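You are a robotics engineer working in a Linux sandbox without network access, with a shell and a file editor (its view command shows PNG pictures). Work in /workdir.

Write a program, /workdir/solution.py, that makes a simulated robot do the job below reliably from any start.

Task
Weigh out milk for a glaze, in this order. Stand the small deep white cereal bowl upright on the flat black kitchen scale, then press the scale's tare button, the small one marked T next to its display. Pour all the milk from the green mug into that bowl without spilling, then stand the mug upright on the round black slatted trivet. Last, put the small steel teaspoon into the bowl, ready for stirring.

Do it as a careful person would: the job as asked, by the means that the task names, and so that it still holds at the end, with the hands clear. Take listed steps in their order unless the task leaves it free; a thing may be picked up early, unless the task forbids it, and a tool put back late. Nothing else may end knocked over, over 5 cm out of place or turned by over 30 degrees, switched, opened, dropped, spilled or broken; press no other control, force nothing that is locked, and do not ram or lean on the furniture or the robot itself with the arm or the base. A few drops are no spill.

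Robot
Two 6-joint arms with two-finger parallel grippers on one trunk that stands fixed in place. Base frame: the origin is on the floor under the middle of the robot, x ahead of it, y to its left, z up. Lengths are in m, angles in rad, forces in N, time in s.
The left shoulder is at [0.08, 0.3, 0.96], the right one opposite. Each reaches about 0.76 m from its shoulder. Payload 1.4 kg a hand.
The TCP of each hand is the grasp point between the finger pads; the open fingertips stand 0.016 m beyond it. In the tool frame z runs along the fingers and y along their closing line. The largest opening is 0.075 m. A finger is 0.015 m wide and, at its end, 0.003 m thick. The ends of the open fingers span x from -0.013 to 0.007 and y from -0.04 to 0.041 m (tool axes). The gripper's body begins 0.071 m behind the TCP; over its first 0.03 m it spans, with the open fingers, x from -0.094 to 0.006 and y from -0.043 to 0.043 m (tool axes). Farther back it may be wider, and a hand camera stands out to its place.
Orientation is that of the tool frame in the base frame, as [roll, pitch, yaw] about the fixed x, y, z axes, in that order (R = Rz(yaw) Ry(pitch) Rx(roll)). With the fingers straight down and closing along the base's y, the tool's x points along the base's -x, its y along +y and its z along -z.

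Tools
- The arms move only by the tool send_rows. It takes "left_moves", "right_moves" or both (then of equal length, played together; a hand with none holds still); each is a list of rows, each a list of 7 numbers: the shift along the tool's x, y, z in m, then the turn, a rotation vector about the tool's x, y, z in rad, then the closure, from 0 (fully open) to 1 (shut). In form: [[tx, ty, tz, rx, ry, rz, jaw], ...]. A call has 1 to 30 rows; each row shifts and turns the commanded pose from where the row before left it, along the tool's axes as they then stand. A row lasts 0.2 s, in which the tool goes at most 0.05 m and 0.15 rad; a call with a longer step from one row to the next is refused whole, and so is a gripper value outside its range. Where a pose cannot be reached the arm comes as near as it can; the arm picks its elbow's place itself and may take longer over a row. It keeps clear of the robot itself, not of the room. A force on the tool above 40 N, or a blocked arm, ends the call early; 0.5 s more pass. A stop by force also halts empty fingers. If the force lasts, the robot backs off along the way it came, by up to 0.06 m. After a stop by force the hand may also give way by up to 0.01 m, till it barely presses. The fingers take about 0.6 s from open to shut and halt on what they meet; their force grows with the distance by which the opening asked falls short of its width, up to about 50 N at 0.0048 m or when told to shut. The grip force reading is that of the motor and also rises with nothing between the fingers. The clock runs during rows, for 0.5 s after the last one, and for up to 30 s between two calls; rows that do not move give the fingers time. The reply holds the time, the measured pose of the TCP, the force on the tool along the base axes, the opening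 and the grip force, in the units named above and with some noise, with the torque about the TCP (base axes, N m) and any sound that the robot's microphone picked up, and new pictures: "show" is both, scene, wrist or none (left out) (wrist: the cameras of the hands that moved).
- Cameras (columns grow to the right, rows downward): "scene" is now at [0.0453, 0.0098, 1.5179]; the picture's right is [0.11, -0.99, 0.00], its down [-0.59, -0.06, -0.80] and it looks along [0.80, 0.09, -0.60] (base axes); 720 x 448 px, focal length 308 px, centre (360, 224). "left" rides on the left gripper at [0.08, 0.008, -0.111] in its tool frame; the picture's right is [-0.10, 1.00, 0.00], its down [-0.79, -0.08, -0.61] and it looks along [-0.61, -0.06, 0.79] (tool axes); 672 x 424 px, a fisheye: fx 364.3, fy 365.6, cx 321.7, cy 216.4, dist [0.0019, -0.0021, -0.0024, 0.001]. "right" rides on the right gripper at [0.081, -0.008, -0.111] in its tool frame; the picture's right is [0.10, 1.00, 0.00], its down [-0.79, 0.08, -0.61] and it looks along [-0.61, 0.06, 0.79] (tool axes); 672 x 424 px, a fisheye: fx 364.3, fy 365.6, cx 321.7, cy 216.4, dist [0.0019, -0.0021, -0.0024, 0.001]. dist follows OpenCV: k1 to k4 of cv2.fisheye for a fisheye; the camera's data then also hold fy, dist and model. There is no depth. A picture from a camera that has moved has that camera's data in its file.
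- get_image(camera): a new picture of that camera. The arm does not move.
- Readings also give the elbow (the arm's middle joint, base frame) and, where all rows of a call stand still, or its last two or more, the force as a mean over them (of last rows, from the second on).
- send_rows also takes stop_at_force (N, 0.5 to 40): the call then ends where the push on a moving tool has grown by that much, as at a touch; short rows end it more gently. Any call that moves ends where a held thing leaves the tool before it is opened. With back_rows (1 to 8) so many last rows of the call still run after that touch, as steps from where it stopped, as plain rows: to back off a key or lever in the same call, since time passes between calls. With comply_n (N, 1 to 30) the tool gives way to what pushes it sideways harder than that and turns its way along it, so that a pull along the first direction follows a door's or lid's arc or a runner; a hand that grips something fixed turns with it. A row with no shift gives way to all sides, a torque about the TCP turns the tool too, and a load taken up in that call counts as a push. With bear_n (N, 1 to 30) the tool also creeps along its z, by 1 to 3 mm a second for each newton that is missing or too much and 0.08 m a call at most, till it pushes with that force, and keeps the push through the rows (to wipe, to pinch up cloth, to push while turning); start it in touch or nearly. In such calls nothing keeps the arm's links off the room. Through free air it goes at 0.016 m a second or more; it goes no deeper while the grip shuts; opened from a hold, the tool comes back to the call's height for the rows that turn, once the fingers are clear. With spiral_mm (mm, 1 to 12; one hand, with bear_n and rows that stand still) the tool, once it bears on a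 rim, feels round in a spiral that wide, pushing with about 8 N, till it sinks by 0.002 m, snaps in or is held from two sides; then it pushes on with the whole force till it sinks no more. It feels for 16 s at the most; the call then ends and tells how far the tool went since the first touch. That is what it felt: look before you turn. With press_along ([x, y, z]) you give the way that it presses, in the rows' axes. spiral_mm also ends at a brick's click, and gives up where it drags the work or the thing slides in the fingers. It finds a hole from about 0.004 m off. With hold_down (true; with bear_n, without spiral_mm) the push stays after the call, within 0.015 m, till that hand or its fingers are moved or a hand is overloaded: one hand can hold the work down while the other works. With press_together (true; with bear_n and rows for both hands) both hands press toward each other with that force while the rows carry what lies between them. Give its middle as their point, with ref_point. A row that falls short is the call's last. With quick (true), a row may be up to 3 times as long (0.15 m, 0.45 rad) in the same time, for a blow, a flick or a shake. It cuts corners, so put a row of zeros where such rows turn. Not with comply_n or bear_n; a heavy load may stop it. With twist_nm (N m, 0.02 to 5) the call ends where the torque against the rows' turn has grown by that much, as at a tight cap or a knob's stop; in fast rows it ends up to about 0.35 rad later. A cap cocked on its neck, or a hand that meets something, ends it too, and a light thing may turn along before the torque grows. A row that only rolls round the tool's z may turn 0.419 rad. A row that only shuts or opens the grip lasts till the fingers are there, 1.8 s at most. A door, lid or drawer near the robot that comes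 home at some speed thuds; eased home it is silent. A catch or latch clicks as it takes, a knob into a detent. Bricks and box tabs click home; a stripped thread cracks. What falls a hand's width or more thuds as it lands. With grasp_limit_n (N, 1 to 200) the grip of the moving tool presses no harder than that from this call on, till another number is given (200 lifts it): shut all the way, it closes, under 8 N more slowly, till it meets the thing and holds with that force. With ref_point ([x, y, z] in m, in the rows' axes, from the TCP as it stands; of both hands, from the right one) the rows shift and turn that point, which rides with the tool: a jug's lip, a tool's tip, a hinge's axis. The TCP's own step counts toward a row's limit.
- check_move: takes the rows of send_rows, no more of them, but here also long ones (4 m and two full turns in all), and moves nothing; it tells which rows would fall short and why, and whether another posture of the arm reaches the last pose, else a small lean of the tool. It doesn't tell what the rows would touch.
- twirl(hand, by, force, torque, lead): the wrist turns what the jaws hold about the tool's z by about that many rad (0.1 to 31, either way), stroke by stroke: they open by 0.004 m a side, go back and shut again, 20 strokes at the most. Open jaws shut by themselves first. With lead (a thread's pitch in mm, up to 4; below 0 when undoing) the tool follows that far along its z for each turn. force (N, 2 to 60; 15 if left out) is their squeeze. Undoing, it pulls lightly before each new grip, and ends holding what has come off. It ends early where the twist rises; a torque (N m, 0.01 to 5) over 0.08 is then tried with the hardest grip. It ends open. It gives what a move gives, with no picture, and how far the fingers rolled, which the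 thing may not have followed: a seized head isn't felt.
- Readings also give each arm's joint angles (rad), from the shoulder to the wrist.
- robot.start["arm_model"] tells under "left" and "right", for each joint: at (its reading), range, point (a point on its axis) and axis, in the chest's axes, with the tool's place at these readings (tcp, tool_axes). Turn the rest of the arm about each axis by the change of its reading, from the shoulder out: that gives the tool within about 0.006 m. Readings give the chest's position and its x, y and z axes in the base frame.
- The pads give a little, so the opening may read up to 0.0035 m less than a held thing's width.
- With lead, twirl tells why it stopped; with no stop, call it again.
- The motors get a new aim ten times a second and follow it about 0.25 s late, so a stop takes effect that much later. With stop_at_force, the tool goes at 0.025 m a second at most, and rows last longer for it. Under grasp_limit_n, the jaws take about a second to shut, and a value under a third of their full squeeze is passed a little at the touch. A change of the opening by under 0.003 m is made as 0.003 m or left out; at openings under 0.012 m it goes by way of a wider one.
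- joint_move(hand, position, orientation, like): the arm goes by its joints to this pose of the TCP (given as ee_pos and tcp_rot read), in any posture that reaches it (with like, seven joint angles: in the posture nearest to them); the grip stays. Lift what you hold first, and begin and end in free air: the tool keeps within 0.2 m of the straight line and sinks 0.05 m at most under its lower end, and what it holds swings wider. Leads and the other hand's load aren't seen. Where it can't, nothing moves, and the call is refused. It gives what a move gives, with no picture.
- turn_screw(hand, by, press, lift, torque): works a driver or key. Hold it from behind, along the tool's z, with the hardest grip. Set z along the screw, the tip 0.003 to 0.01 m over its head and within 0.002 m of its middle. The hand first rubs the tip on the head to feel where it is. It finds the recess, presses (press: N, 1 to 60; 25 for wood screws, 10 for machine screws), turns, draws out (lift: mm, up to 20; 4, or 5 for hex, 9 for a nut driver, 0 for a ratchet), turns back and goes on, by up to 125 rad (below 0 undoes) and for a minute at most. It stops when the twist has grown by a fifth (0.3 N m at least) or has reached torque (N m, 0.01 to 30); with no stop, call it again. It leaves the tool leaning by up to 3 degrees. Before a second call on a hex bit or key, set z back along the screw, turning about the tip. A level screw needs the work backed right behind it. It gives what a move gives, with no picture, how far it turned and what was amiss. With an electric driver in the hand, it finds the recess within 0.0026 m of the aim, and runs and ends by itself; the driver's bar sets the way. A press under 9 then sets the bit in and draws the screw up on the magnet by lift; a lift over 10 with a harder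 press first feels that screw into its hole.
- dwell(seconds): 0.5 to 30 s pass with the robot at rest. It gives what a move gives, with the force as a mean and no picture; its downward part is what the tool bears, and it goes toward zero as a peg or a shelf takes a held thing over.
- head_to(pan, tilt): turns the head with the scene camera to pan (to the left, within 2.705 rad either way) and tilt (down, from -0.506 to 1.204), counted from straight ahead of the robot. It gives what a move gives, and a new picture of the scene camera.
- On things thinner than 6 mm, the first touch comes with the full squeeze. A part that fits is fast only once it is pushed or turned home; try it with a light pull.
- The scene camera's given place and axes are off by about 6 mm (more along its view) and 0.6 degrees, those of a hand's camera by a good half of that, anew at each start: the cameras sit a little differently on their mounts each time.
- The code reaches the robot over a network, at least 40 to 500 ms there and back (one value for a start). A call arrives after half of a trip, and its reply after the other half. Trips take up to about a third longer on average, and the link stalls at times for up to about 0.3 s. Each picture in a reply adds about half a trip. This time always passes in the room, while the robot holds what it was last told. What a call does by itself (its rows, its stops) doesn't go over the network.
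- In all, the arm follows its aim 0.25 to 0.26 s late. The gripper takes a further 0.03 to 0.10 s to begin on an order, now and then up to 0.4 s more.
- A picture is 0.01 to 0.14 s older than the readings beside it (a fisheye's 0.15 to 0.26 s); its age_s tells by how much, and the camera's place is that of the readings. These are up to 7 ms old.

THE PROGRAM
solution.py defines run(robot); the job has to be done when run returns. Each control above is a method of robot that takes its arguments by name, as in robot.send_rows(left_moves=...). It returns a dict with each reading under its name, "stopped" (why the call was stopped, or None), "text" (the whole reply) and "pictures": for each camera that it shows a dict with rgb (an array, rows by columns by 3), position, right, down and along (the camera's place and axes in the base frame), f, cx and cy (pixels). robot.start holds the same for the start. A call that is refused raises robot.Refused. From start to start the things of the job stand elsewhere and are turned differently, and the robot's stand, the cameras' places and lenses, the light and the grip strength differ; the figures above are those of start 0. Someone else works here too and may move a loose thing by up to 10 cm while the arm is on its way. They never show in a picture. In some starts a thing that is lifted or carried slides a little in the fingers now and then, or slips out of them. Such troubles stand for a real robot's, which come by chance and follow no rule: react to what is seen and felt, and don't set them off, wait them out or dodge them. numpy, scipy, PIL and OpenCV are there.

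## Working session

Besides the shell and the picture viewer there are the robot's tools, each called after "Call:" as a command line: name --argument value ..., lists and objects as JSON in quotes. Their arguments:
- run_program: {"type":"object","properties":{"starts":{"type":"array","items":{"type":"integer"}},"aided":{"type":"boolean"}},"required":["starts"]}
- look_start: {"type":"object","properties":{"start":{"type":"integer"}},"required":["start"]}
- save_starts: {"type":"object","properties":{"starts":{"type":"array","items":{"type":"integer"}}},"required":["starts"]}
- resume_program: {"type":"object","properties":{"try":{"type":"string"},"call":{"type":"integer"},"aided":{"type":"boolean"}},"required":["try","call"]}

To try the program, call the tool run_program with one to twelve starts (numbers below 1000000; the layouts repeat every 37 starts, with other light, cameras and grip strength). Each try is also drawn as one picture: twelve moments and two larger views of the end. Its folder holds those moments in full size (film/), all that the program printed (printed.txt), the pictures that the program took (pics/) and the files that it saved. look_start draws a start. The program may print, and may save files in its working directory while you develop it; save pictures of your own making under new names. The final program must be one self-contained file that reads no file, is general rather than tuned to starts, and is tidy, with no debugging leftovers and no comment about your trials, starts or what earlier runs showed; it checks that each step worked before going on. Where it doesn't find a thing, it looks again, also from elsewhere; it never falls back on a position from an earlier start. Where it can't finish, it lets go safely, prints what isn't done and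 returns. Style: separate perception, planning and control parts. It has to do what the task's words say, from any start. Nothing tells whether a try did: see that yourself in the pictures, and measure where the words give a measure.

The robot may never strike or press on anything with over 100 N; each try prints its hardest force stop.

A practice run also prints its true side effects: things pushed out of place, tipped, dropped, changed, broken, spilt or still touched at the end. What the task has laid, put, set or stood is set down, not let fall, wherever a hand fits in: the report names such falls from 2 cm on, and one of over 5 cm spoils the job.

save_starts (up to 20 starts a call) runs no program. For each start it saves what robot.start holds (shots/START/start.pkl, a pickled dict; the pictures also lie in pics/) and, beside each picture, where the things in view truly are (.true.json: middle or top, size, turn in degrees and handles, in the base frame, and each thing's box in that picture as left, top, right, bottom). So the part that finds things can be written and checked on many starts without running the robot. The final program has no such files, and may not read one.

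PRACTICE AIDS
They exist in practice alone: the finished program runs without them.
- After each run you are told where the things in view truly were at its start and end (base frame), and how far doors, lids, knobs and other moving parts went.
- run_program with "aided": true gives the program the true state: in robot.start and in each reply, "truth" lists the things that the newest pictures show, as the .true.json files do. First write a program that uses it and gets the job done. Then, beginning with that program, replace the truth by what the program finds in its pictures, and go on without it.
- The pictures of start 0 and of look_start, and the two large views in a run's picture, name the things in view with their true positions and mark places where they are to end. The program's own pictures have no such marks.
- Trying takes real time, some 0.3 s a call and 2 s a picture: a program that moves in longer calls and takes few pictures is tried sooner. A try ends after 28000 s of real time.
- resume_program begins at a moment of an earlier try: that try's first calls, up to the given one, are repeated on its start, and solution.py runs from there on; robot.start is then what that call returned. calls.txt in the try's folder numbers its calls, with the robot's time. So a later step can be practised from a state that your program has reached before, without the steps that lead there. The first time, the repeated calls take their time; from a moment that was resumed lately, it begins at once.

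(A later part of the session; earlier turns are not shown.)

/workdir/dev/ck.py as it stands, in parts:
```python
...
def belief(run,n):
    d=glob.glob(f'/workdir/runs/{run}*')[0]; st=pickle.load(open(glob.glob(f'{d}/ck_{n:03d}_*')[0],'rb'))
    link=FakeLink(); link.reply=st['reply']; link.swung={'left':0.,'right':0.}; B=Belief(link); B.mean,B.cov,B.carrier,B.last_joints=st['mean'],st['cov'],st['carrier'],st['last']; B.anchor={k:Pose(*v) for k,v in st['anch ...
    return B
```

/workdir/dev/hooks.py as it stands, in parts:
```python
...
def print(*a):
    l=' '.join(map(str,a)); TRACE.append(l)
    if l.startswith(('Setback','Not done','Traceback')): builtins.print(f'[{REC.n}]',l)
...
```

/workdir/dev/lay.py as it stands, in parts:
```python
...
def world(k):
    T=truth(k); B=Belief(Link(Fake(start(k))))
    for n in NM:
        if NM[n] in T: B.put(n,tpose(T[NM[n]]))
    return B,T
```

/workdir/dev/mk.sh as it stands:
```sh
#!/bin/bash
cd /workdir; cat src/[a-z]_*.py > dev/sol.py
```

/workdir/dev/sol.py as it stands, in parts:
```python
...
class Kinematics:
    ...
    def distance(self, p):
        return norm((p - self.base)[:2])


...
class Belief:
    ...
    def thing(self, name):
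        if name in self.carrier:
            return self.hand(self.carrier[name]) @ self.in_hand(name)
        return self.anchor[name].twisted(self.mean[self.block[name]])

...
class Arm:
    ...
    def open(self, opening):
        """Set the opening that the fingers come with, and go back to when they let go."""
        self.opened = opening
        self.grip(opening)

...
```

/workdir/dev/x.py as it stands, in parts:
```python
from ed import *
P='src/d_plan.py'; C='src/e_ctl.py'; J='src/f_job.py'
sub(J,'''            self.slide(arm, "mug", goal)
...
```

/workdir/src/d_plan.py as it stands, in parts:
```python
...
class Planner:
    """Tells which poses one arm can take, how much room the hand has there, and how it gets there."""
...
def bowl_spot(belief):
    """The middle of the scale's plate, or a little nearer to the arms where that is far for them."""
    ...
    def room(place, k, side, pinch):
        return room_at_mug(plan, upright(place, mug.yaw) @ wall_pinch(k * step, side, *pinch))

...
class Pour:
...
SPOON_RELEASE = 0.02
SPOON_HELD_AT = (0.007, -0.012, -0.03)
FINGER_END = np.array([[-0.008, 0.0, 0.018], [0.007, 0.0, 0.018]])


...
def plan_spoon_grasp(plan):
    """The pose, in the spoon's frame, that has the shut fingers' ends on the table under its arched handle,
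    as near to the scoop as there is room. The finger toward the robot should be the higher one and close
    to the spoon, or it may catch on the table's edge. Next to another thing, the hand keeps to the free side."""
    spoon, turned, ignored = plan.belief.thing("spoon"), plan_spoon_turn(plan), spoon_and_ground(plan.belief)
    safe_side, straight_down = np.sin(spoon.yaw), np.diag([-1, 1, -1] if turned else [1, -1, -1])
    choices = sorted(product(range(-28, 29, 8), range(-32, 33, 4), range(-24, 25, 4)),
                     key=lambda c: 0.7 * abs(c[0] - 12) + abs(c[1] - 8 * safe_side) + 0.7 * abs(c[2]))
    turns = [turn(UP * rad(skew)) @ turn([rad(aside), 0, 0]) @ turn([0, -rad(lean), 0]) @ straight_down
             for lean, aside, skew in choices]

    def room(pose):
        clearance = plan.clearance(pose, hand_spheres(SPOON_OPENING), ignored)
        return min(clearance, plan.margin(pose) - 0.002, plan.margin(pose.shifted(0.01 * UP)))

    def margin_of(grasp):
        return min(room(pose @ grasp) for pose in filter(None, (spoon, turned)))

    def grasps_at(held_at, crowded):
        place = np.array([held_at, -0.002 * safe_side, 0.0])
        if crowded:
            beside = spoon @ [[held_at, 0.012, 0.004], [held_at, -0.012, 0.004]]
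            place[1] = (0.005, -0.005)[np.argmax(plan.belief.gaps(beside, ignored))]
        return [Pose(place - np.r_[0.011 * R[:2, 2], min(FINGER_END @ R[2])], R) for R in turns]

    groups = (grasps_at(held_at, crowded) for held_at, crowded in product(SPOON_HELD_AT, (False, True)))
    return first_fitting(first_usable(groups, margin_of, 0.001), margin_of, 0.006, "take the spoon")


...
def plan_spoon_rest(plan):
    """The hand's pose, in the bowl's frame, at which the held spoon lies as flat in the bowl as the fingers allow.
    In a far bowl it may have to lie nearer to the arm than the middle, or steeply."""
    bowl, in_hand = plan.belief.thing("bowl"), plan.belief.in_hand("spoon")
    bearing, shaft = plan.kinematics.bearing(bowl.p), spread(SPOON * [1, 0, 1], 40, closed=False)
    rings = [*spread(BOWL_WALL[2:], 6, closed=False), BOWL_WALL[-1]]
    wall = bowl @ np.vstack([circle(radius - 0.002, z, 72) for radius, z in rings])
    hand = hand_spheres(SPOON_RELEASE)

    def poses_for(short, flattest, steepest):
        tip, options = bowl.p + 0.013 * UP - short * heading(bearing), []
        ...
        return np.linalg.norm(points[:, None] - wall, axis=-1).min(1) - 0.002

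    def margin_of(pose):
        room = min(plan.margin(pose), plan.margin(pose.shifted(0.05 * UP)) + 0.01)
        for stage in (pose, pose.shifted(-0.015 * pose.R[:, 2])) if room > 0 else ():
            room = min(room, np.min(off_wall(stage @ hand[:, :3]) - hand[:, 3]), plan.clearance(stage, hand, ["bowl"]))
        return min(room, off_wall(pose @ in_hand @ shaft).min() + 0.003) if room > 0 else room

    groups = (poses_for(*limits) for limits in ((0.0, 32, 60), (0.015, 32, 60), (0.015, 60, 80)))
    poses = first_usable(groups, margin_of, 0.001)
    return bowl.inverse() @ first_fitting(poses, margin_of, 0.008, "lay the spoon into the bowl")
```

```bash
cd /workdir && cat src/a_base.py src/e_ctl.py
```

```text
"""Weigh out milk for a glaze.

The left arm stands the bowl on the scale and presses tare. The right arm turns the mug until it can
take it by the handle, pours the milk and stands the mug on the trivet. The left arm then lays the
teaspoon into the bowl. Each step is checked, and begun afresh after a setback.

Parts: geometry, perception, planning, control, and the job that strings them together.
"""

from itertools import product

import cv2
import numpy as np
from scipy.spatial.transform import Rotation

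rad = np.radians
UP = np.array([0.0, 0.0, 1.0])
SIDES = ("left", "right")
OUTLINED = ("scale", "trivet", "bowl", "mug")
PARTS = {"mug": ["handle"], "scale": ["button"]}

# Sizes of the things (m). A thing's frame lies in the middle of its foot.
TABLE_Z = 0.88
BOWL_R, BOWL_H = 0.075, 0.068
BOWL_WALL = np.array([[0.030, 0.0], [0.053, 0.018], [0.063, 0.032], [0.070, 0.050], [0.075, 0.068]])
SCALE_W, SCALE_D, SCALE_H = 0.169, 0.2195, 0.018
DISPLAY_AT, DISPLAY_W, DISPLAY_D = np.array([0.0, -0.0856, SCALE_H]), 0.0604, 0.025
BUTTON, BUTTON_R = np.array([0.055, -0.0858, 0.021]), 0.008
MUG_R, MUG_H = 0.039, 0.095
MUG_HANDLE = np.array([[0.043, 0, 0.077], [0.052, 0, 0.083], [0.061, 0, 0.080], [0.068, 0, 0.071],
                       [0.072, 0, 0.058], [0.070, 0, 0.045], [0.064, 0, 0.034], [0.055, 0, 0.024],
                       [0.045, 0, 0.019]])
TRIVET_R, TRIVET_H = 0.090, 0.018
FOOT_R = {"bowl": 0.030, "mug": 0.036, "spoon": 0.0}
# Along the spoon, from the end of its handle to its tip: place, half width and height.
SPOON = 0.001 * np.array([[-70, 2, 2], [-62, 5, 2], [-40, 4.7, 3.5], [-20, 3.5, 7.5], [0, 2.5, 11], [18, 1.8, 13],
                          [24, 3, 12], [30, 10, 11], [38, 13.5, 10], [47, 14.5, 10], [56, 13, 10], [64, 9, 10],
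                          [70, 2, 10]])

# The hand, in tool axes.
FULL_OPENING = 0.075
FINGER_EDGE = 0.001 * np.array([[3, 24.5, -50], [3, 21, -40], [3, 12.6, -20], [3, 8.6, -10], [3, 6.2, 0],
                                [3, 3.7, 14], [3, 2.5, 17.5], [2, 0, 17.5], [-13, 0, 12], [-23, 0, 0],
                                [-35, 0, -20], [-46, 0, -36], [-50, 0, -50]])


class Setback(Exception):
    """Something did not go as planned, and the step has to be begun afresh."""


# ======================================================================================
# Geometry
# ======================================================================================

def norm(v):
    return float(np.linalg.norm(v))


def unit(v):
    return np.asarray(v, float) / norm(v)


def wrap(angle):
    return (angle + np.pi) % (2 * np.pi) - np.pi


def turn(vector):
    return Rotation.from_rotvec(vector).as_matrix()


def turn_of(matrix):
    return Rotation.from_matrix(matrix).as_rotvec()


def heading(angle):
    return np.array([np.cos(angle), np.sin(angle), 0.0])


def azimuth(v):
    return float(np.arctan2(v[1], v[0]))


def arc(radius, z, start, end, count, closed=False):
    a = np.linspace(start, end, count, endpoint=not closed)
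    return np.column_stack([radius * np.cos(a), radius * np.sin(a), np.full(count, z)])


def circle(radius, z, count):
    return arc(radius, z, 0, 2 * np.pi, count, closed=True)


def spread(points, count, closed=True):
    """Evenly spaced points along a polyline."""
    points = np.vstack([points, points[:1]]) if closed else np.asarray(points)
    s = np.r_[0, np.cumsum(np.linalg.norm(np.diff(points, axis=0), axis=1))]
    t = (np.arange(count) + 0.5) / count * s[-1]
    return np.column_stack([np.interp(t, s, column) for column in points.T])


def rounded_rectangle(width, depth, corner, z):
    signs = [(1, 1), (-1, 1), (-1, -1), (1, -1)]
    return np.vstack([arc(corner, z, k * np.pi / 2, (k + 1) * np.pi / 2, 7)
                      + [sx * (width / 2 - corner), sy * (depth / 2 - corner), 0]
                      for k, (sx, sy) in enumerate(signs)])


class Pose:
    """A rigid transform. Twists are six numbers in base axes: a turn, then a shift."""

    def __init__(self, p, R=None):
        self.p = np.array(p, float)
        self.R = np.eye(3) if R is None else np.array(R, float)

    def __matmul__(self, other):
        if isinstance(other, Pose):
            return Pose(self.p + self.R @ other.p, self.R @ other.R)
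        return np.asarray(other) @ self.R.T + self.p

    def inverse(self):
        return Pose(-self.R.T @ self.p, self.R.T)

    def shifted(self, shift):
        return Pose(self.p + shift, self.R)

    def turned(self, vector, about):
        Q = turn(vector)
        return Pose(about + Q @ (self.p - about), Q @ self.R)

    def twisted(self, twist):
        return Pose(self.p + twist[3:], turn(twist[:3]) @ self.R)

    def twist_to(self, other):
        return np.r_[turn_of(other.R @ self.R.T), other.p - self.p]

    def toward(self, other, share):
        return self.twisted(share * self.twist_to(other))

    @property
    def yaw(self):
        return azimuth(self.R[:, 0])

    @property
    def tilt(self):
        return float(np.arccos(np.clip(self.R[2, 2], -1, 1)))


def upright(p, yaw=0.0):
    return Pose(p, turn(UP * yaw))


def tool_at(p, bearing, pitch, roll=0.0, point=(0, 0, 0)):
    """The tool pose with `point` (tool axes) at p and the fingers along `bearing`, `pitch`
    below level. With no roll they close sideways and the camera hangs below them."""
    z = np.cos(pitch) * heading(bearing) - np.sin(pitch) * UP
    y = heading(bearing + np.pi / 2)
    R = np.column_stack([np.cross(y, z), y, z]) @ turn([0, 0, roll])
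    return Pose(p - R @ np.asarray(point, float), R)


def skin(name):
    """Points all over the outside of a round thing, in its own frame."""
    rings = {"bowl": BOWL_WALL, "mug": [(MUG_R, z) for z in np.linspace(0, MUG_H, 9)],
             "trivet": [(TRIVET_R, 0.0), (TRIVET_R, TRIVET_H)]}[name]
    return np.vstack([circle(radius, z, 16) for radius, z in rings])


def distance_to(name, pose, points):
    """How far points lie outside a thing or a part of one, taken as a simple solid."""
    if name == "handle":
        return np.linalg.norm(points[..., None, :] - pose @ MUG_HANDLE, axis=-1).min(-1) - 0.007
    if name == "button":
        return np.linalg.norm(points - pose @ BUTTON, axis=-1) - BUTTON_R
    x, y, z = np.moveaxis(pose.inverse() @ points, -1, 0)
    if name == "scale":
        aside, top = np.maximum(np.abs(x) - SCALE_W / 2, np.abs(y) - SCALE_D / 2), SCALE_H
    elif name == "bowl":
        aside, top = np.hypot(x, y) - np.interp(z, BOWL_WALL[:, 1], BOWL_WALL[:, 0]), BOWL_H
    elif name == "trivet":
        aside, top = np.hypot(x, y) - TRIVET_R, TRIVET_H
    elif name == "mug":
        aside, top = np.hypot(x, y) - MUG_R, MUG_H
    else:
        aside, top = np.hypot(np.maximum(np.abs(x) - 0.056, 0), y) - SPOON[:, 1].max(), SPOON[:, 2].max()
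    beyond = np.maximum(z - top, -z)
    return np.where((aside > 0) & (beyond > 0), np.hypot(aside, beyond), np.maximum(aside, beyond))


class Kinematics:
    """Closed-form model of one arm, with its measures taken from the robot's own arm model."""

    MOVING = [0, 1, 3, 4, 5, 6]

    def __init__(self, start, side):
        model = start["arm_model"][side]
        at, points, self.limits = (np.array(model[key])[self.MOVING] for key in ("at", "point", "range"))
        self.sign = 1 if side == "left" else -1
        self.base = np.array(start["chest position"]) + [points[0, 0], points[0, 1], points[1, 2]]
        upper, fore = points[2] - points[1], points[3] - points[2]
        self.offset = norm((points[1] - points[0])[:2])
        self.upper, self.fore = norm(upper), norm(fore)
        self.straight = at[2] - np.arccos(unit(upper) @ unit(fore))
        in_tool = (points - model["tcp"]) @ np.array(model["tool_axes"]).T
        self.wrist = np.array([in_tool[5, 0], 0.0, in_tool[4, 2]])
        self.link = in_tool[4, 2] - in_tool[3, 2]
        self.home = at

    def chain(self, q):
        """Shoulder, elbow, wrist joint and wrist centre, then the tool's pose."""
        out = heading(-self.sign * q[0])
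        pitch = q[1] + q[2] + q[3]

        def leaning(angle):
            return np.sin(angle) * out + np.cos(angle) * UP

        joints = self.base + np.cumsum([self.offset * out, self.upper * leaning(q[1]),
                                        self.fore * leaning(q[1] + q[2] - self.straight),
                                        self.link * leaning(pitch)], axis=0)
        swing, roll = self.sign * (q[4] - np.pi / 2), -self.sign * q[5]
        z = np.cos(swing) * leaning(pitch) + np.sin(swing) * np.array([-out[1], out[0], 0.0])
        x = leaning(pitch + np.pi / 2)
        y = np.cross(z, x)
        c, s = np.cos(roll), np.sin(roll)
        R = np.column_stack([c * x + s * y, c * y - s * x, z])
        return joints, Pose(joints[3] - R @ self.wrist, R)

    def pose(self, q):
        return self.chain(q)[1]

    def solve(self, pose):
        """The joint angles, and how much farther the arm could stretch (below 0: out of reach)."""
        centre = pose @ self.wrist - self.base
        bearing = azimuth(centre)
        out, side = heading(bearing), heading(bearing + np.pi / 2)
        z = pose.R[:, 2]
        pitch = wrap(np.arctan2(z @ out, z[2]) - np.pi / 2) + np.pi / 2
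        swing = np.arcsin(np.clip(z @ side, -1, 1))
        r = centre @ out - self.offset - self.link * np.sin(pitch)
        h = centre[2] - self.link * np.cos(pitch)
        span = np.hypot(r, h)
        bend = np.arccos(np.clip((span ** 2 - self.upper ** 2 - self.fore ** 2)
                                 / (2 * self.upper * self.fore), -1, 1))
        lift = np.arctan2(r, h) - np.arctan2(self.fore * np.sin(bend), self.upper + self.fore * np.cos(bend))
        x = np.cos(pitch) * out - np.sin(pitch) * UP
        roll = np.arctan2(z @ np.cross(x, pose.R[:, 0]), pose.R[:, 0] @ x)
        q = np.array([-self.sign * bearing, lift, bend + self.straight, pitch - lift - bend - self.straight,
                      np.pi / 2 + self.sign * swing, -self.sign * roll])
        return q, self.upper + self.fore - span

    def room(self, q):
        """The least angle that is left to a joint's end."""
        return min(np.min(q - self.limits[:, 0]), np.min(self.limits[:, 1] - q))

    def jacobian(self, q):
        joints, tool = self.chain(q)
        out = heading(-self.sign * q[0])
        side = np.array([-out[1], out[0], 0.0])
        pitch = q[1] + q[2] + q[3]
        axes = np.array([-self.sign * UP, side, side, side,
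                         self.sign * (np.sin(pitch) * UP - np.cos(pitch) * out), -self.sign * tool.R[:, 2]])
        origins = np.vstack([self.base, joints, joints[3]])
        return np.vstack([axes.T, np.cross(axes, tool.p - origins).T])

    def bearing(self, p):
        return azimuth(p - self.base)

    def distance(self, p):
        return norm((p - self.base)[:2])


def read_pose(reply, side):
    return Pose(reply[side + "_ee_pos"], Rotation.from_euler("xyz", reply[side + "_tcp_rot"]).as_matrix())


def read_joints(reply, side):
    return np.array(reply[side + "_joint angles"])[Kinematics.MOVING]


# ======================================================================================
# Control
# ======================================================================================

class Link:
    """The robot, with its newest readings, the sounds heard so far, and the way that each arm has last swung."""

    def __init__(self, robot):
        self.robot, self.reply, self.sounds = robot, robot.start, []
        self.swung, self.halted = dict.fromkeys(SIDES, 0.0), False

    def call(self, tool, **arguments):
        try:
            reply = getattr(self.robot, tool)(**arguments)
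        except self.robot.Refused as refusal:
            self.halted = True
            raise Setback(f"{tool} was refused: {refusal}") from refusal
        self.sounds.append(reply.get("heard") or "")
        before, self.reply = self.reply, {**self.reply, **reply}
        for side in SIDES:
            swing = read_joints(self.reply, side)[0] - read_joints(before, side)[0]
            self.swung[side] = np.clip(self.swung[side] + swing / 0.005, -1, 1)
        if reply.get("stopped"):
            self.halted = True
            raise Setback(f"{tool} was stopped: {reply['stopped']}")


class Arm:
    """Moves one hand through true poses. The joints are soft and stick, so the command leads the
    aim by the friction, by the sag under a load, and by whatever else the readings show."""

    FRICTION = rad([0.15, 0.8, 0.65, 0.5, 0.33, 0.33])
    SOFTNESS = 1 / np.array([80, 80, 80, 10, 10, 10])
    BENDING = np.array([0, -0.5, 1, -0.5, 0, 0])
    LEAST_BEND = 0.24
    ROW_TIME = 0.2
    HEAVY, LANDING = 2.5, 0.008

    def __init__(self, side, link, belief):
        self.side, self.link, self.belief = side, link, belief
        self.plan = Planner(side, belief)
        self.kinematics = self.plan.kinematics
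        self.closure, self.opened = 0.0, FULL_OPENING
        self.weight, self.weight_at = 0.0, np.zeros(3)
        self.catch_up()

    def catch_up(self):
        """Start from the readings, as after a stop: the command is then where the joints would be without load."""
        self.aim = self.kinematics.solve(read_pose(self.link.reply, self.side))[0]
        self.weight = max(self.weight, 0.0)
        self.command = self.kinematics.pose(self.aim - self.weight * self.sag(self.aim))
        self.lead, self.bias = np.zeros(6), np.zeros(6)
        self.parked = False

    def lose_load(self):
        """Go on without a load that has left the fingers: the hand has then risen to its command."""
        self.aim, self.weight = self.kinematics.solve(self.command)[0], 0.0
        self.lead, self.bias = np.zeros(6), np.zeros(6)

    def anchor(self):
        """Give the present command outright, so that rows again start from a known one."""
        self.link.call("joint_move", hand=self.side, position=self.command.p.tolist(),
                       orientation=Rotation.from_matrix(self.command.R).as_euler("xyz").tolist())

    @property
    def opening(self):
        return self.link.reply[self.side + "_opening"]

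    @property
    def pose(self):
        """Where the hand truly is."""
        return self.belief.hand(self.side)

    @property
    def aimed(self):
        """Where the hand is meant to be."""
        return self.plan.pose_at(self.aim)

    def sag(self, q):
        """How far the joints give for each newton that the hand carries."""
        lever = self.kinematics.pose(q).R @ self.weight_at
        return self.SOFTNESS * (self.kinematics.jacobian(q).T @ np.r_[np.cross(lever, -UP), -UP])

    def weigh(self):
        """The load on the hand, reckoned from how far the joints hang from their aim. How the elbow
        is bent is left out, since that hardly moves the hand when the arm is stretched."""
        patterns = np.column_stack([self.sag(self.aim), self.BENDING]) / self.FRICTION[:, None]
        hang = (read_joints(self.link.reply, self.side) - self.aim - self.bias) / self.FRICTION
        return float(np.clip(self.weight + np.linalg.lstsq(patterns, hang, rcond=None)[0][0], 2.2, 5.5))

    def rows_through(self, path, weight=None, rows_each=1):
        """Rows along a path of joint angles, over which the load made up for changes to `weight`."""
        rows = []
        weights = np.linspace(self.weight, self.weight if weight is None else weight, len(path) + 1)[1:]
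        for q, self.weight in zip(path, weights):
            self.lead = np.clip(self.lead + 3 * (q - self.aim), -self.FRICTION, self.FRICTION)
            self.bias *= np.exp(-norm(q - self.aim) / 0.5)
            self.aim = q
            motors = q + self.lead + self.bias - self.weight * self.sag(q)
            motors += max(self.kinematics.straight + self.LEAST_BEND - motors[2], 0) * self.BENDING
            motors = np.clip(motors, *(self.kinematics.limits + [0.01, -0.01]).T)
            origin, goal = self.command, self.kinematics.pose(motors)
            twist = origin.twist_to(goal)
            count = rows_each + int(max(norm(twist[:3]) / 0.145, norm(twist[3:]) / 0.048))
            for k in range(1, count + 1):
                target = origin.toward(goal, k / count)
                step = self.command.inverse() @ target
                rows.append([*step.p.tolist(), *turn_of(step.R).tolist(), self.closure])
                self.command = target
        return rows

    def send(self, rows, **options):
        for first in range(0, len(rows), 30):
            self.link.call("send_rows", **{self.side + "_moves": rows[first:first + 30]}, **options)

    def follow(self, pose_at, speed, turn_rate, in_joints=False, weight=None):
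        """Follow a path, given as a function of the share done, with a gentle start and end. A heavy load
        comes to rest from above: after a rise it hangs so far under the command that it passes for blocked."""
        weight = self.weight if weight is None else weight
        as_pose = self.kinematics.pose if in_joints else (lambda pose: pose)
        probes = [as_pose(pose_at(share)) for share in np.linspace(0, 1, 9)]
        twists = np.array([a.twist_to(b) for a, b in zip(probes, probes[1:])])
        seconds = max(np.linalg.norm(twists[:, 3:], axis=1).sum() / speed,
                      np.linalg.norm(twists[:, :3], axis=1).sum() / turn_rate, abs(weight - self.weight) / 2.5)
        count = int(np.ceil(seconds / self.ROW_TIME)) + 1
        pace = np.minimum(np.minimum(np.arange(count) + 0.7, np.arange(count)[::-1] + 0.7), 3.0)
        shares = np.cumsum(pace) / pace.sum()
        path, landing = [pose_at(share) for share in shares], []
        if weight > self.HEAVY and path[-1].p[2] > probes[-3].p[2] - 0.002:
            landing = [path[-1].shifted(share * self.LANDING * UP) for share in (0.85, 0.55, 0.25, 0.0)]
            path = [pose.shifted(share * self.LANDING * UP) for pose, share in zip(path, shares)]
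        if not in_joints:
            path, landing = ([self.plan.joints(self.plan.pulled_in(pose, LEAST_SLACK))[0] for pose in part]
                             for part in (path, landing))
        self.parked = False
        self.send(self.rows_through(path, weight) + self.rows_through(landing))

    def line(self, goal, speed=0.07, turn_rate=0.4, weight=None):
        origin = self.aimed
        self.follow(lambda share: origin.toward(goal, share), speed, turn_rate, weight=weight)

    def travel(self, goal, speed=0.17):
        """Go to a pose by the joints, round whatever stands in the way."""
        for stop in self.plan.route(self.aimed, goal, self.opening):
            origin, target = self.aim, self.plan.joints(stop)[0]
            self.follow(lambda share: origin + share * (target - origin), speed, 3.3 * speed, in_joints=True)

    def carry(self, goal):
        """Go to a pose along straight lines, which keep the load level."""
        for stop in self.plan.route(self.aimed, goal, self.opening, level=True):
            self.line(stop, weight=self.weigh())

    def settle(self, goal, tolerance=0.002):
        """Creep until the readings put the hand at the goal; each try may miss it by a little more."""
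        goal = self.plan.pulled_in(goal, LEAST_SLACK)
        for allowed in tolerance * np.array([1.0, 1.3, 2.0, 2.5]):
            twist = self.pose.twist_to(goal)
            if norm(twist[3:]) < allowed and norm(twist[:3]) < 12 * allowed:
                break
            target = self.plan.joints(goal)[0]
            J = self.kinematics.jacobian(target) * np.array([0.15] * 3 + [1.0] * 3)[:, None]
            error = np.linalg.solve(J.T @ J + 0.015 ** 2 * np.eye(6), J.T @ np.r_[0.15 * twist[:3], twist[3:]])
            reverse = (error * self.lead < 0) & (np.abs(error) > 0.003)
            self.bias = np.clip(self.bias + error - (target - self.aim), -self.FRICTION - 0.005, self.FRICTION + 0.005)
            self.lead = np.where(reverse, -0.4 * self.lead, self.lead)
            self.send(self.rows_through([target], rows_each=3))

    def expect_load(self, at):
        self.weight_at = self.aimed.inverse() @ at

    def bear(self, weight):
        """Where the hand is, take up a light load; below 0 the hand presses down."""
        self.line(self.aimed, weight=weight)

    def grip(self, opening, force=200):
        self.closure = float(np.clip(1 - opening / FULL_OPENING, 0, 1))
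        self.send([[0.0] * 6 + [self.closure]] * 2, grasp_limit_n=force)

    def open(self, opening):
        """Set the opening that the fingers come with, and go back to when they let go."""
        self.opened = opening
        self.grip(opening)

    def park(self):
        if not self.parked:
            self.travel(self.plan.parking())
            self.anchor()
            self.parked = True
```

```bash
cd /workdir && cat dev/t_rest4.py dev/hooks.py dev/build.sh dev/ck.py dev/t_plan.py
```

```text
from lay import *
import sol,sys,time
LAST={}
_ff=sol.first_fitting
def ff(c,m,w,what):
    r=_ff(c,m,w,what); LAST['m']=m(r); return r
sol.first_fitting=ff
sol.first_usable=lambda groups,m,least:next(iter(groups))
def grasp(held,lean,aside):
    R=turn([rad(aside),0,0])@turn([0,-rad(lean),0])@np.diag([1,-1,-1]); return Pose(np.array([held,0,0])-np.r_[0.011*R[:2,2],min(FINGER_END@R[2])],R)
B,T=world(36); L=Planner('left',B); B.put('mug',B.thing('trivet').shifted(.018*UP))
for r in map(float,sys.argv[1:]):
    b=L.kinematics.base+r*heading(rad(-25)); B.put('bowl',upright([b[0],b[1],.898])); B.put('scale',upright([b[0],b[1],.88],rad(-90)))
    for held in (.007,-.003,-.012):
        o=[]
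        for lean,aside in ((12,0),(12,-16),(12,16),(20,0),(28,0),(28,16)):
            g=grasp(held,lean,aside); B.forget('spoon'); B.anchor['spoon']=g.inverse(); B.carrier['spoon']='left'
            try: p=plan_spoon_rest(L); o.append('%d/%d: %2.0f,%4.1f'%(lean,aside,dg(np.arcsin(-(p@g.inverse()).R[2,0])),LAST['m']*1e3))
            except Setback: o.append('%d/%d: none   '%(lean,aside))
        print(r,held,*o,sep=' | ',flush=True)


# ---------------- development hooks ----------------
import pickle, time, functools, traceback, os
NM={'scale':'kitchen scale','bowl':'cereal bowl','mug':'mug','trivet':'trivet','spoon':'teaspoon'}
import builtins
TRACE=[]
def print(*a):
    l=' '.join(map(str,a)); TRACE.append(l)
    if l.startswith(('Setback','Not done','Traceback')): builtins.print(f'[{REC.n}]',l)
def tpose(t):
    a=rad(t['yaw']); c=np.array([*t['centre'][:2],t['foot_top_z'][0]])
    return upright(c-(0.019*heading(a) if t['name']=='mug' else 0),a)
def mm(v): return (np.asarray(v)*1000).round(1).tolist()
def dg(v): return np.degrees(v).round(1).tolist()
def pack(r):
    r=dict(r); r['pictures']={c:{**p,'rgb':cv2.imencode('.png',p['rgb'])[1]} for c,p in r.get('pictures',{}).items()}; return r
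class Rec:
    def __init__(s,robot,base=0): s._r=robot; s.base=base; s.start=robot.start; s.Refused=robot.Refused; s.log=[('start',{},pack(robot.start))]; s.truth={t['name']:t for t in robot.start.get('truth') or []}; s.fresh=s.truth; s.t=0
    @property
    def n(s): return s.base+len(s.log)-1
    def __getattr__(s,n):
        def f(**k):
            try: r=getattr(s._r,n)(**k)
            except s.Refused as e:
                s.log.append(('refused',k,{'text':str(e)})); raise
            s.log.append((n,k,pack(r))); s.fresh={t['name']:t for t in r.get('truth') or []}; s.truth.update(s.fresh); s.t=r.get('t',s.t)
            for l in r['text'].split('\n'):
                if not l.startswith(('t:','left_','right_','chest','head','left joints','right joints')) and n not in('get_image','head_to'): print(f'      #{s.n}>',l[:160])
            return r
        return f
    def save(s): pickle.dump(s.log,open('log.pkl','wb'))
REC=None; DEPTH=[0]; OVER=True
def say(*a): print(f'[{REC.n:3d} {REC.t:5.0f}]'+' '*DEPTH[0],*a)
def show(v):
    if isinstance(v,Arm): return v.side
    if isinstance(v,Pose): return f'{mm(v.p)}'
    if callable(v): return 'f'
    if isinstance(v,np.ndarray): return str(v.round(3).tolist())
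    return str(v)
def trace(cls,name,after=None):
    f=getattr(cls,name)
    @functools.wraps(f)
    def g(self,*a,**k):
        say(name,*map(show,a)); DEPTH[0]+=1
        try:
            r=f(self,*a,**k)
            if after: say('->',after(self,r,*a))
            return r
        finally: DEPTH[0]-=1
    setattr(cls,name,g)
def errs(B):
    o=[]
    for n in NM:
        t=REC.fresh.get(NM[n])
        if B.knows(n) and t:
            P=B.thing(n)
            if n in B.carrier:
                c=P@{'bowl':[0,0,.034],'mug':[.019,0,.0475],'spoon':[0,0,.007]}[n]; o.append(f'{n}* {mm(c-t["centre"])} tilt {dg(P.tilt)}')
            else:
                T=tpose(t); o.append(f'{n} {mm((P.p-T.p)[:2])}'+(f' {dg(wrap(P.yaw-T.yaw))}' if n in('scale','mug','spoon') else ''))
    return ' '.join(o)
def overlay(B,pic):
    if not OVER: return
    im=pic.rgb[...,::-1].astype(np.uint8).copy(); im[pic.free<.5]=im[pic.free<.5]//4*3
    pts=[]
    for n in OUTLINED:
        if B.knows(n): pts+=[o.seen(pic.camera,P)[0] for o,P in B.curves(pic,n)]
    if B.knows('spoon'): pts.append(pic.camera.project(B.thing('spoon')@(SPOON*[1,0,1])))
    if B.knows('mug'): pts.append(pic.camera.project(B.thing('mug')@MUG_HANDLE))
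    if pic.source!='scene': pts+=[o.seen(pic.camera,P)[0][::2] for o,P in B.curves(pic,'fingers')]
    for u in np.vstack(pts) if pts else []: cv2.circle(im,tuple(np.round(np.clip(u,-1e4,1e4)).astype(int).tolist()),1,(0,0,255),-1)
    cv2.putText(im,f'{REC.n} {pic.source}',(5,18),0,.6,(255,255,0),2)
    cv2.imwrite(f'ov_{REC.n:03d}.jpg',im,[1,90])
_update=Belief.update
def update(self,pic):
    h=self.hand(pic.source) if pic.source!='scene' else None
    s=_update(self,pic); overlay(self,pic)
    say(pic.source,{k:round(float(v),2) for k,v in s.items() if v is not None},*(['hand',mm(self.hand(pic.source).p-h.p),dg(norm(h.twist_to(self.hand(pic.source))[:3]))] if h else []),'|',errs(self))
    return s
Belief.update=update
_locate=Belief.locate
def locate(self,pic,name,region):
    r=_locate(self,pic,name,region); overlay(self,pic)
    x=''
    if r: P=self.thing(name); x=f'{mm(P.p)} {dg(P.yaw)} '+('%.2f'%(spoon_scores(spoon_maps(self,pic,P.p),pic.camera,P.p[None],np.array([P.yaw]))[0] if name=='spoon' else self.support(pic,name)))
    say('locate',name,r,x,'|',errs(self) if r else ''); return r
Belief.locate=locate
def spy(name,fmt):
    f=globals()[name]
    def g(*a,**k):
        t0=time.process_time(); r=f(*a,**k); x=fmt(r,*a)
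        if x is not None: say(name,x,'(%.1fs)'%(time.process_time()-t0))
        return r
    globals()[name]=g
pit=lambda P:dg(np.arcsin(-P.R[2,2]))
spy('steel_in_bowl',lambda r,*a:str(r))
spy('display_width',lambda r,*a:str(r))
spy('handle_yaw',lambda r,v:f'{r and dg(r)} max {v.max():.1f} at {dg(HANDLE_YAWS[np.argmax(v)])}')
spy('plan_bowl_grasp',lambda r,*a:f'pitch {pit(r)}')
spy('plan_press',lambda r,*a:f'{r[0]} pitch {pit(r[1])}')
spy('plan_mug_turn',lambda r,p,*a:f'pitch {pit(r[0])} at {mm(r[0].p)} turn {dg(wrap(r[1].yaw-p.belief.thing("mug").yaw))} move {mm(r[1].p-p.belief.thing("mug").p)}')
spy('plan_set_down',lambda r,p,n,s:f'pitch {pit(r)} lean {dg((r@p.belief.in_hand(n)).tilt)} slide {mm(p.belief.slide(n))}')
spy('plan_spoon_grasp',lambda r,p:f'pitch {pit(r)} near finger up {dg(np.arcsin((lambda y:-np.sign(y[0])*y[2])((p.belief.thing("spoon")@r).R[:,1])))} lean {dg(np.arcsin(r.R[2,0]))}')
spy('plan_spoon_rest',lambda r,p:f'pitch {pit(r)} slope {dg(np.arcsin(-(r@p.belief.in_hand("spoon")).R[2,0]))}')
for n in ['survey','view','find_handle','set_down','withdraw','slide','take_mug','take_spoon','recover','put_all_back','put_all_down']: trace(Job,n)
trace(Job,'reach_for',lambda s,r,arm,name,grasp,o:f'pitch {pit(grasp)} off {mm((s.belief.thing(name)@grasp).inverse()@arm.pose.p)} {dg(norm(arm.pose.twist_to(s.belief.thing(name)@grasp)[:3]))}')
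_lift=Job.lift
def lift(self,arm,name,w,**k):
    if name=='spoon':
        P=self.belief.thing('spoon'); t=REC.truth.get('teaspoon')
        say('tip in spoon frame',mm(P.inverse()@(arm.pose@[0.002,0,0.0175])),'force',self.link.reply['left_wrist_force'],t and t['tilt'])
    _lift(self,arm,name,w,**k)
    t=REC.truth.get(NM[name]); say('true',t and (t['tilt'],t['foot_top_z'][0]))
Job.lift=lift
trace(Job,'lift',lambda s,r,arm,*a:f'opening {mm(arm.opening)} weight {arm.weight:.1f}')
_follow=Arm.follow
def follow(self,*a,**k):
    _follow(self,*a,**k); e=self.aimed.twist_to(self.pose)
    if norm(e[3:])>.008: say('lag',self.side,mm(e[3:]),dg(read_joints(self.link.reply,self.side)-self.aim),'lead',dg(self.lead+self.bias))
Arm.follow=follow
_grip=Arm.grip
def grip(self,o,force=200):
    _grip(self,o,force)
    if o<.07 and abs(self.opening-o)>.002: say('grip',mm(o),'->',mm(self.opening))
Arm.grip=grip
STEPS=['begin','stand_bowl','press_tare','pour_milk','stand_mug','lay_spoon']
def checkpoint(self,n):
    B=self.belief
    st=dict(mean=B.mean,cov=B.cov,anchor={k:(v.p,v.R) for k,v in B.anchor.items()},carrier=B.carrier,last=B.last_joints,reply={k:v for k,v in self.link.reply.items() if k!='pictures'},
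        job={k:v for k,v in self.__dict__.items() if isinstance(v,(int,float,bool,str))},taken={k:(v.p,v.R) for k,v in self.taken_from.items()},
        arms=[{k:((v.p,v.R) if isinstance(v,Pose) else v) for k,v in a.__dict__.items() if k not in('link','belief','plan','kinematics')} for a in self.arms])
    pickle.dump(st,open(f'ck_{REC.n:03d}_{n}.pkl','wb')); say('=====',n); self.step_name=n
for n in STEPS:
    def mk(n):
        f=getattr(Job,n)
        def g(self):
            checkpoint(self,n); return f(self)
        setattr(Job,n,g)
    mk(n)
_take_mug=Job.take_mug
def take_mug(self):
    _take_mug(self); checkpoint(self,self.step_name)
Job.take_mug=take_mug
_Pour=Pour.__init__
def pinit(self,*a):
    t0=time.process_time(); _Pour(self,*a); say('Pour margin',mm(self.margin),'short',self.short,'lip',dg(self.lip),'ways',dg(self.ways),'(%.1fs)'%(time.process_time()-t0))
Pour.__init__=pinit
RESUME=None; UNTIL=None; FROM=None; TAKEN=False
#CONFIG
class Until(Exception): pass
def run(robot):
    global REC
    t0=time.process_time()
    if RESUME:
        st=pickle.load(open(RESUME,'rb')); nm=os.path.basename(RESUME)[:-4].split('_',2); REC=Rec(robot,int(nm[1])); REC.start={**st['reply'],**robot.start}
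        job=Job(REC); B=job.belief; B.mean,B.cov,B.carrier,B.last_joints=st['mean'],st['cov'],st['carrier'],st['last']; B.anchor={k:Pose(*v) for k,v in st['anchor'].items()}
        job.__dict__.update(st['job']); job.taken_from={k:Pose(*v) for k,v in st['taken'].items()}
        for a,d in zip(job.arms,st['arms']): a.__dict__.update({k:(Pose(*v) if k=='command' else v) for k,v in d.items()})
        for n in STEPS[:STEPS.index(nm[2])]: setattr(job,n,lambda:None)
    elif FROM:
        REC=Rec(robot); REC.start={**pickle.load(open('/workdir/shots/22/start.pkl','rb')),**robot.start}; job=Job(REC)
        for n in STEPS[1:STEPS.index(FROM)]: setattr(job,n,lambda:None)
        def begin():
            for a in job.arms: a.park(); a.open(FULL_OPENING)
            job.survey(*OUTLINED)
            if TAKEN: job.taken_from['spoon']=Pose([0,0,0])
        job.begin=begin
    else:
        REC=Rec(robot); job=Job(REC)
    if UNTIL:
        for n in STEPS[STEPS.index(UNTIL)+1:]: setattr(job,n,lambda:None)
    try: job.do()
    except Exception: print(traceback.format_exc())
    finally: REC.save()
    say('cpu %.0f'%(time.process_time()-t0)); open('trace.txt','w').write('\n'.join(TRACE)+'\n'); builtins.print(TRACE[-1])
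#!/bin/bash
# usage: build.sh ['python config line']
cd /workdir; bash dev/mk.sh; python - "$1" <<'P'
import sys
open('solution.py','w').write(open('dev/sol.py').read()+open('dev/hooks.py').read().replace('#CONFIG',sys.argv[1]))
P
python -m py_compile solution.py && python -m pyflakes dev/sol.py 2>/dev/null; true
from harn import *
import glob
class FakeLink: pass
def belief(run,n):
    d=glob.glob(f'/workdir/runs/{run}*')[0]; st=pickle.load(open(glob.glob(f'{d}/ck_{n:03d}_*')[0],'rb'))
    link=FakeLink(); link.reply=st['reply']; link.swung={'left':0.,'right':0.}; B=Belief(link); B.mean,B.cov,B.carrier,B.last_joints=st['mean'],st['cov'],st['carrier'],st['last']; B.anchor={k:Pose(*v) for k,v in st['anchor'].items()}
    return B
from lay import *
import sys,time
for k in map(int,sys.argv[1:]) if sys.argv[1:] else range(37):
    B,T=world(k); L,R=Planner('left',B),Planner('right',B); t0=time.time(); o=[k]
    try:
        spot=bowl_spot(B); g=plan_bowl_grasp(L,spot); o+=['bowl pitch',int(np.degrees(np.arcsin(-g.R[2,2])))]
        B.put('bowl',upright(spot)); p=plan_press([L,R]); o+=[p[0],int(1e3*[L,R][p[0]=='right'].clearance(B.thing('scale')@p[1],hand_spheres(0),['scale','table']))]
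        pos=[Pour(R,tool_at(np.array([.058,0,.052]),np.pi,rad(a)).inverse()) for a in (10,27,35)]; o+=['r',round(R.kinematics.distance(spot),3),*[f'{mm(po.margin):.0f}/{po.short*1e3:.0f}/{dg(po.lip):.0f}' for po in pos]]
        for i in range(6):
            m=B.thing('mug'); g=plan_handle_grasp(R,m)
            if g: o+=['HANDLE',int(round(np.degrees(wrap(azimuth(g.R[:,2])-np.pi)))),int(round(np.degrees(np.arcsin(-g.R[2,2]))))]; break
            pin,goal=plan_mug_turn(R); o+=['T(%d/%d,%d,%d)'%(round(np.degrees(np.arcsin(-pin.R[2,2]))),round(1000*(pin@[.003,0,.017])@heading(azimuth(pin.R[:,2]))),round(np.degrees(wrap(goal.yaw-m.yaw))),1000*norm(goal.p-m.p))]; B.put('mug',goal)
        B.put('mug',B.thing('trivet').shifted(.018*UP))
        g=plan_spoon_grasp(L); o+=['sp',dg(g.R[2,1])]
        B.forget('spoon'); B.anchor['spoon']=g.inverse(); B.carrier['spoon']='left'
        r=B.thing('bowl')@plan_spoon_rest(L); s=r@g.inverse(); o+=['slope',dg(np.arcsin(-s.R[2,0]))]
    except Setback as e: o+=['FAIL',str(e)]
    print(*o,'%.0fs'%(time.time()-t0),flush=True)
```

```bash
cd /workdir && cat dev/ed.py && python - <<'P'
import sys; sys.path.insert(0,'dev')
s=open('src/d_plan.py').read()
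s=s.replace('''SPOON_HELD_AT = (0.007, -0.012, -0.03)
''','''SPOON_HELD_AT = (0.007, -0.012, -0.03)
''')
old='''    groups = (grasps_at(held_at, crowded) for held_at, crowded in product(SPOON_HELD_AT, (False, True)))
'''
new='''    nearest = np.interp(plan.kinematics.distance(plan.belief.thing("bowl").p), FAR_BOWL, SPOON_HELD_AT[:2])
    groups = (grasps_at(min(held_at, nearest), crowded) for held_at, crowded in product(SPOON_HELD_AT, (False, True)))
'''
assert old in s
s=s.replace(old,new)
s=s.replace('''SPOON_HELD_AT = (0.007, -0.012, -0.03)
''','''SPOON_HELD_AT = (0.007, -0.012, -0.03)
FAR_BOWL = (0.69, 0.73)
''')
old='''    """The pose, in the spoon's frame, that has the shut fingers' ends on the table under its arched handle,
    as near to the scoop as there is room. The finger toward the robot should be the higher one and close
    to the spoon, or it may catch on the table's edge. Next to another thing, the hand keeps to the free side."""
'''
new='''    """The pose, in the spoon's frame, that has the shut fingers' ends on the table under its arched handle,
    as near to the scoop as there is room and as still reaches the bowl. The finger toward the robot should
    be the higher one and close to the spoon, or it may catch on the table's edge. Next to another thing,
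    the hand keeps to the free side."""
'''
assert old in s
s=s.replace(old,new)
old='''    groups = (poses_for(*limits) for limits in ((0.0, 32, 60), (0.015, 32, 60), (0.015, 60, 80)))
'''
new='''    groups = (poses_for(*limits) for limits in ((0.0, 32, 60), (0.015, 60, 80)))
'''
assert old in s
s=s.replace(old,new)
s=s.replace("In a far bowl it may have to lie nearer to the arm than the middle, or steeply.","In a far bowl it may have to be set in steeply, and nearer to the arm than the middle.")
open('src/d_plan.py','w').write(s)
P
awk 'length>120' src/*.py; bash dev/build.sh "RESUME='/workdir/runs/055_start221/ck_194_lay_spoon.pkl'"; cd dev; OMP_NUM_THREADS=1 python - <<'P'
from lay import *
o=[]
for k in range(37):
    B,T=world(k); L=Planner('left',B)
    s=bowl_spot(B); o.append((round(L.kinematics.distance(s),3),k))
print(sorted(o))
P
```

```text
def sub(f,a,b):
    f='/workdir/'+f; s=open(f).read(); assert s.count(a)==1,(f,a,s.count(a)); open(f,'w').write(s.replace(a,b))
def between(f,a,b,new):
    f='/workdir/'+f; s=open(f).read(); assert s.count(a)==1,(a,s.count(a)); i=s.index(a); j=s.index(b,i) if b else len(s); open(f,'w').write(s[:i]+new+s[j:])
[(0.615, 31), (0.617, 17), (0.619, 3), (0.619, 10), (0.619, 11), (0.626, 20), (0.629, 14), (0.63, 26), (0.63, 27), (0.634, 7), (0.635, 22), (0.638, 9), (0.64, 19), (0.643, 6), (0.643, 21), (0.643, 23), (0.645, 5), (0.646, 29), (0.648, 25), (0.648, 35), (0.65, 15), (0.657, 30), (0.657, 32), (0.659, 8), (0.663, 34), (0.664, 33), (0.668, 16), (0.669, 0), (0.669, 18), (0.674, 13), (0.675, 28), (0.676, 2), (0.677, 1), (0.677, 4), (0.68, 12), (0.68, 24), (0.714, 36)]
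```

Call:
resume_program --try "055_start221" --call 194 --aided true

```text
start 221: the program ran to its end; ended at 419 s after 33 calls; force stops 0; side effects: none; picture: runs/058_start221/film.png
truly, at the start (base frame, m): cereal bowl middle [0.738, 0.218, 0.914], turned -15.0 degrees; kitchen scale middle [0.73, -0.006, 0.889], turned -90.0 degrees; kitchen scale tare button middle [0.644, -0.061, 0.899], slid to -0.0 (shut 0.0, open 0.002); mug middle [0.824, -0.231, 0.927], turned 10.0 degrees; trivet middle [0.65, -0.336, 0.889], turned 0.0 degrees; teaspoon middle [0.611, 0.185, 0.887], turned -93.0 degrees
truly, at the end (base frame, m): cereal bowl middle [0.722, -0.013, 0.932], turned -59.0 degrees; kitchen scale middle [0.73, -0.006, 0.889], turned -90.0 degrees; kitchen scale tare button middle [0.644, -0.061, 0.899], slid to -0.0 (shut 0.0, open 0.002); mug middle [0.631, -0.34, 0.945], turned -171.0 degrees; trivet middle [0.65, -0.336, 0.889], turned 0.0 degrees; teaspoon middle [0.739, 0.018, 0.947], turned -117.0 degrees
truly, parts that move: kitchen scale tare button slides from 0 (shut) to 2 (open) mm: -0 at the start, -0 to 0.8 on the way, -0 at the end; cutlery drawer slides from 0 (shut) to 400 (open) mm: 0 at the start, 0 to 0 on the way, 0 at the end
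[227   418] cpu 4
```

```bash
cd /workdir && cat runs/058_start221/trace.txt | cut -c1-200 | tail -50; grep -n "FAR_BOWL" src/*.py
```

```text
[194     0] ===== lay_spoon
[194     0] take_spoon
[194     0]  survey spoon bowl
[195   355]   scene {'scale': 0.8, 'trivet': 0.9, 'bowl': 0.91, 'mug': 0.68} | scale [-0.1, -0.4] -0.2 bowl [0.4, 0.7] mug [0.9, -0.9] -1.0 trivet [-1.4, 0.9] spoon [-5.6, 1.9] -1.5
[195   355]   locate spoon True [610.1, 177.3, 880.0] -94.0 0.67 | scale [-0.1, -0.4] -0.2 bowl [0.4, 0.7] mug [0.9, -0.9] -1.0 trivet [-1.4, 0.9] spoon [-0.9, -7.7] -1.0
[195   355]  plan_spoon_grasp pitch 70.1 near finger up -16.0 lean 11.5 (0.3s)
[198   361]  left {'scale': 1.0} hand [-0.7, -1.0, -0.0] 0.1 | scale [-0.2, -0.2] -0.2 bowl [0.4, 0.9] mug [1.0, -0.7] -1.0 trivet [-1.4, 1.1] spoon [-0.9, -7.7] -1.0
[198   361]  locate spoon True [609.0, 181.0, 880.0] -91.5 0.85 | scale [-0.2, -0.2] -0.2 bowl [0.4, 0.9] mug [1.0, -0.7] -1.0 trivet [-1.4, 1.1] spoon [-2.0, -4.0] 1.5
[198   361]  plan_spoon_grasp pitch 73.1 near finger up -12.0 lean 11.7 (0.3s)
[206   374]  lift left spoon 0.0
[206   374]   tip in spoon frame [-9.0, 2.8, 5.8] force [2.7, -0.8, 0.4] 0
[207   376]   grip 0.0 -> 5.4
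[208   378]   true (9, 0.907)
[208   378]   -> opening 5.4 weight 0.0
[208   378] plan_spoon_rest pitch 18.0 slope 54.7 (2.1s)
[212   390] left {'bowl': 0.93} hand [2.3, -2.0, 2.5] 0.3 | scale [0.4, -0.9] -0.2 bowl [1.0, 0.2] mug [1.2, -1.4] -1.0 trivet [-1.1, 0.4] spoon* [0.2, -0.7, -4.4] tilt 73.5
[213   390] scene {'scale': 0.88, 'trivet': 0.9, 'bowl': 0.84, 'mug': 0.65} | scale [0.4, -0.9] -0.2 bowl [0.9, 0.1] mug [1.2, -1.3] -1.0 trivet [-1.2, 0.5] spoon* [0.2, -0.7, -4.4] tilt 73.5
[216   394] left {'bowl': 0.98} hand [-0.2, -0.1, -0.1] 0.1 | scale [0.4, -0.9] -0.2 bowl [1.0, 0.1] mug [1.3, -1.3] -1.0 trivet [-1.1, 0.5] spoon* [-1.7, -1.1, -3.9] tilt 74.0
[217   394] scene {'scale': 0.89, 'trivet': 0.9, 'bowl': 0.83, 'mug': 0.68} | scale [0.4, -0.9] -0.2 bowl [0.9, -0.0] mug [1.3, -1.3] -1.0 trivet [-1.2, 0.6] spoon* [-1.7, -1.2, -3.9] tilt 74.0
[221   404] view left bowl 50 -20 70
[225   412]  left {'scale': 1.0, 'bowl': 1.0, 'mug': 0.63} hand [-1.3, -1.5, 0.9] 0.5 | scale [0.5, -0.7] -0.2 bowl [0.9, 0.2] mug [1.0, -0.9] -1.0 trivet [-1.2, 0.8]
[225   412] steel_in_bowl 0.012987012987012988 (0.0s)
[227   418] cpu 4
src/d_plan.py:383:FAR_BOWL = (0.69, 0.73)
src/d_plan.py:430:    nearest = np.interp(plan.kinematics.distance(plan.belief.thing("bowl").p), FAR_BOWL, SPOON_HELD_AT[:2])
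```

View /workdir/runs/058_start221/film.png

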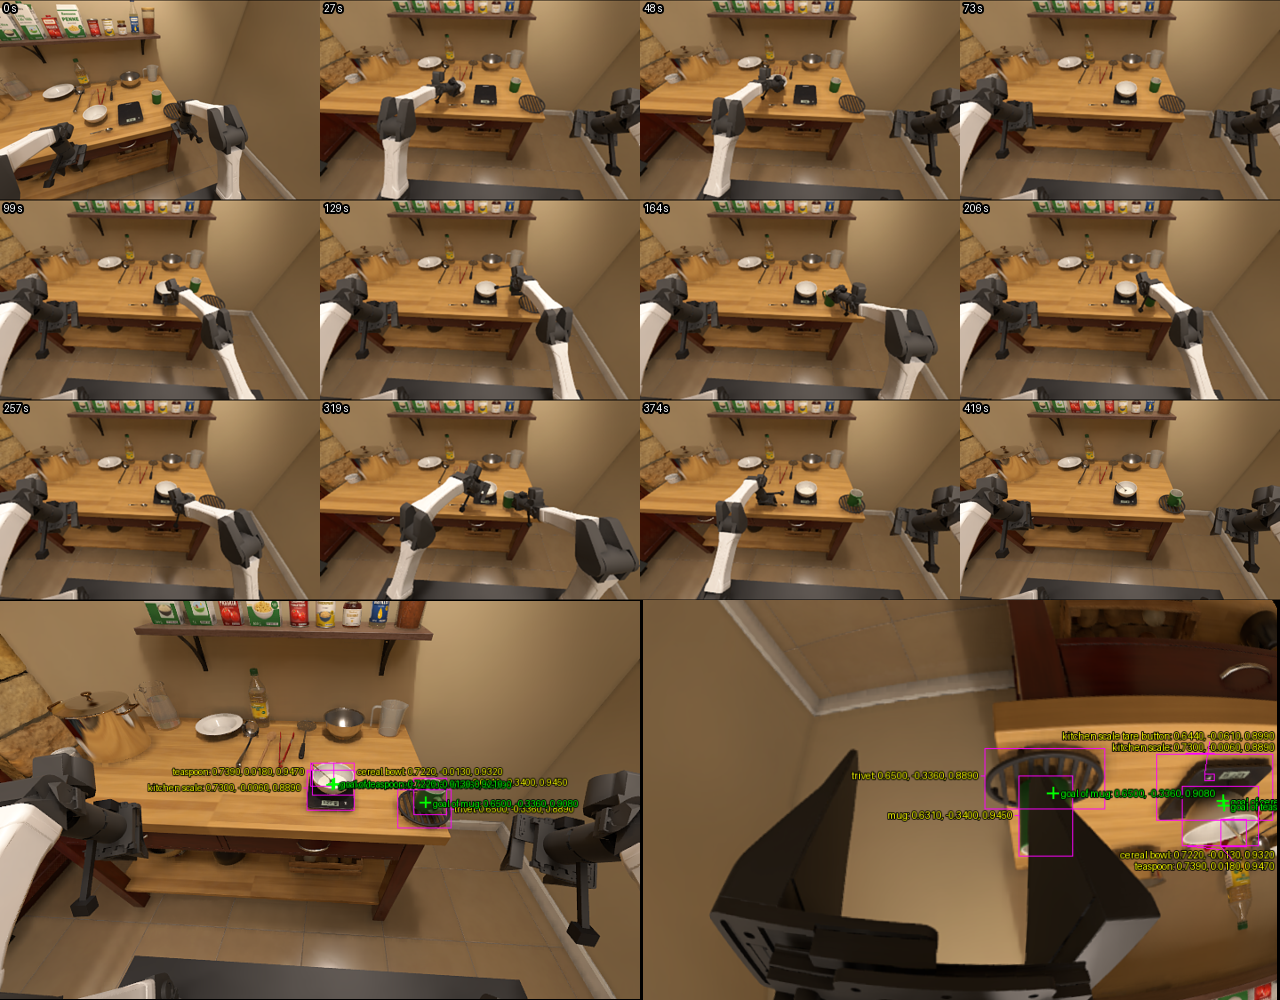

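```bash
cd /workdir && bash dev/build.sh "RESUME='/workdir/runs/055_start219/ck_290_lay_spoon.pkl'" && tail -45 solution.py | grep -n "RESUME='"
```

```text
19:RESUME='/workdir/runs/055_start219/ck_290_lay_spoon.pkl'
```

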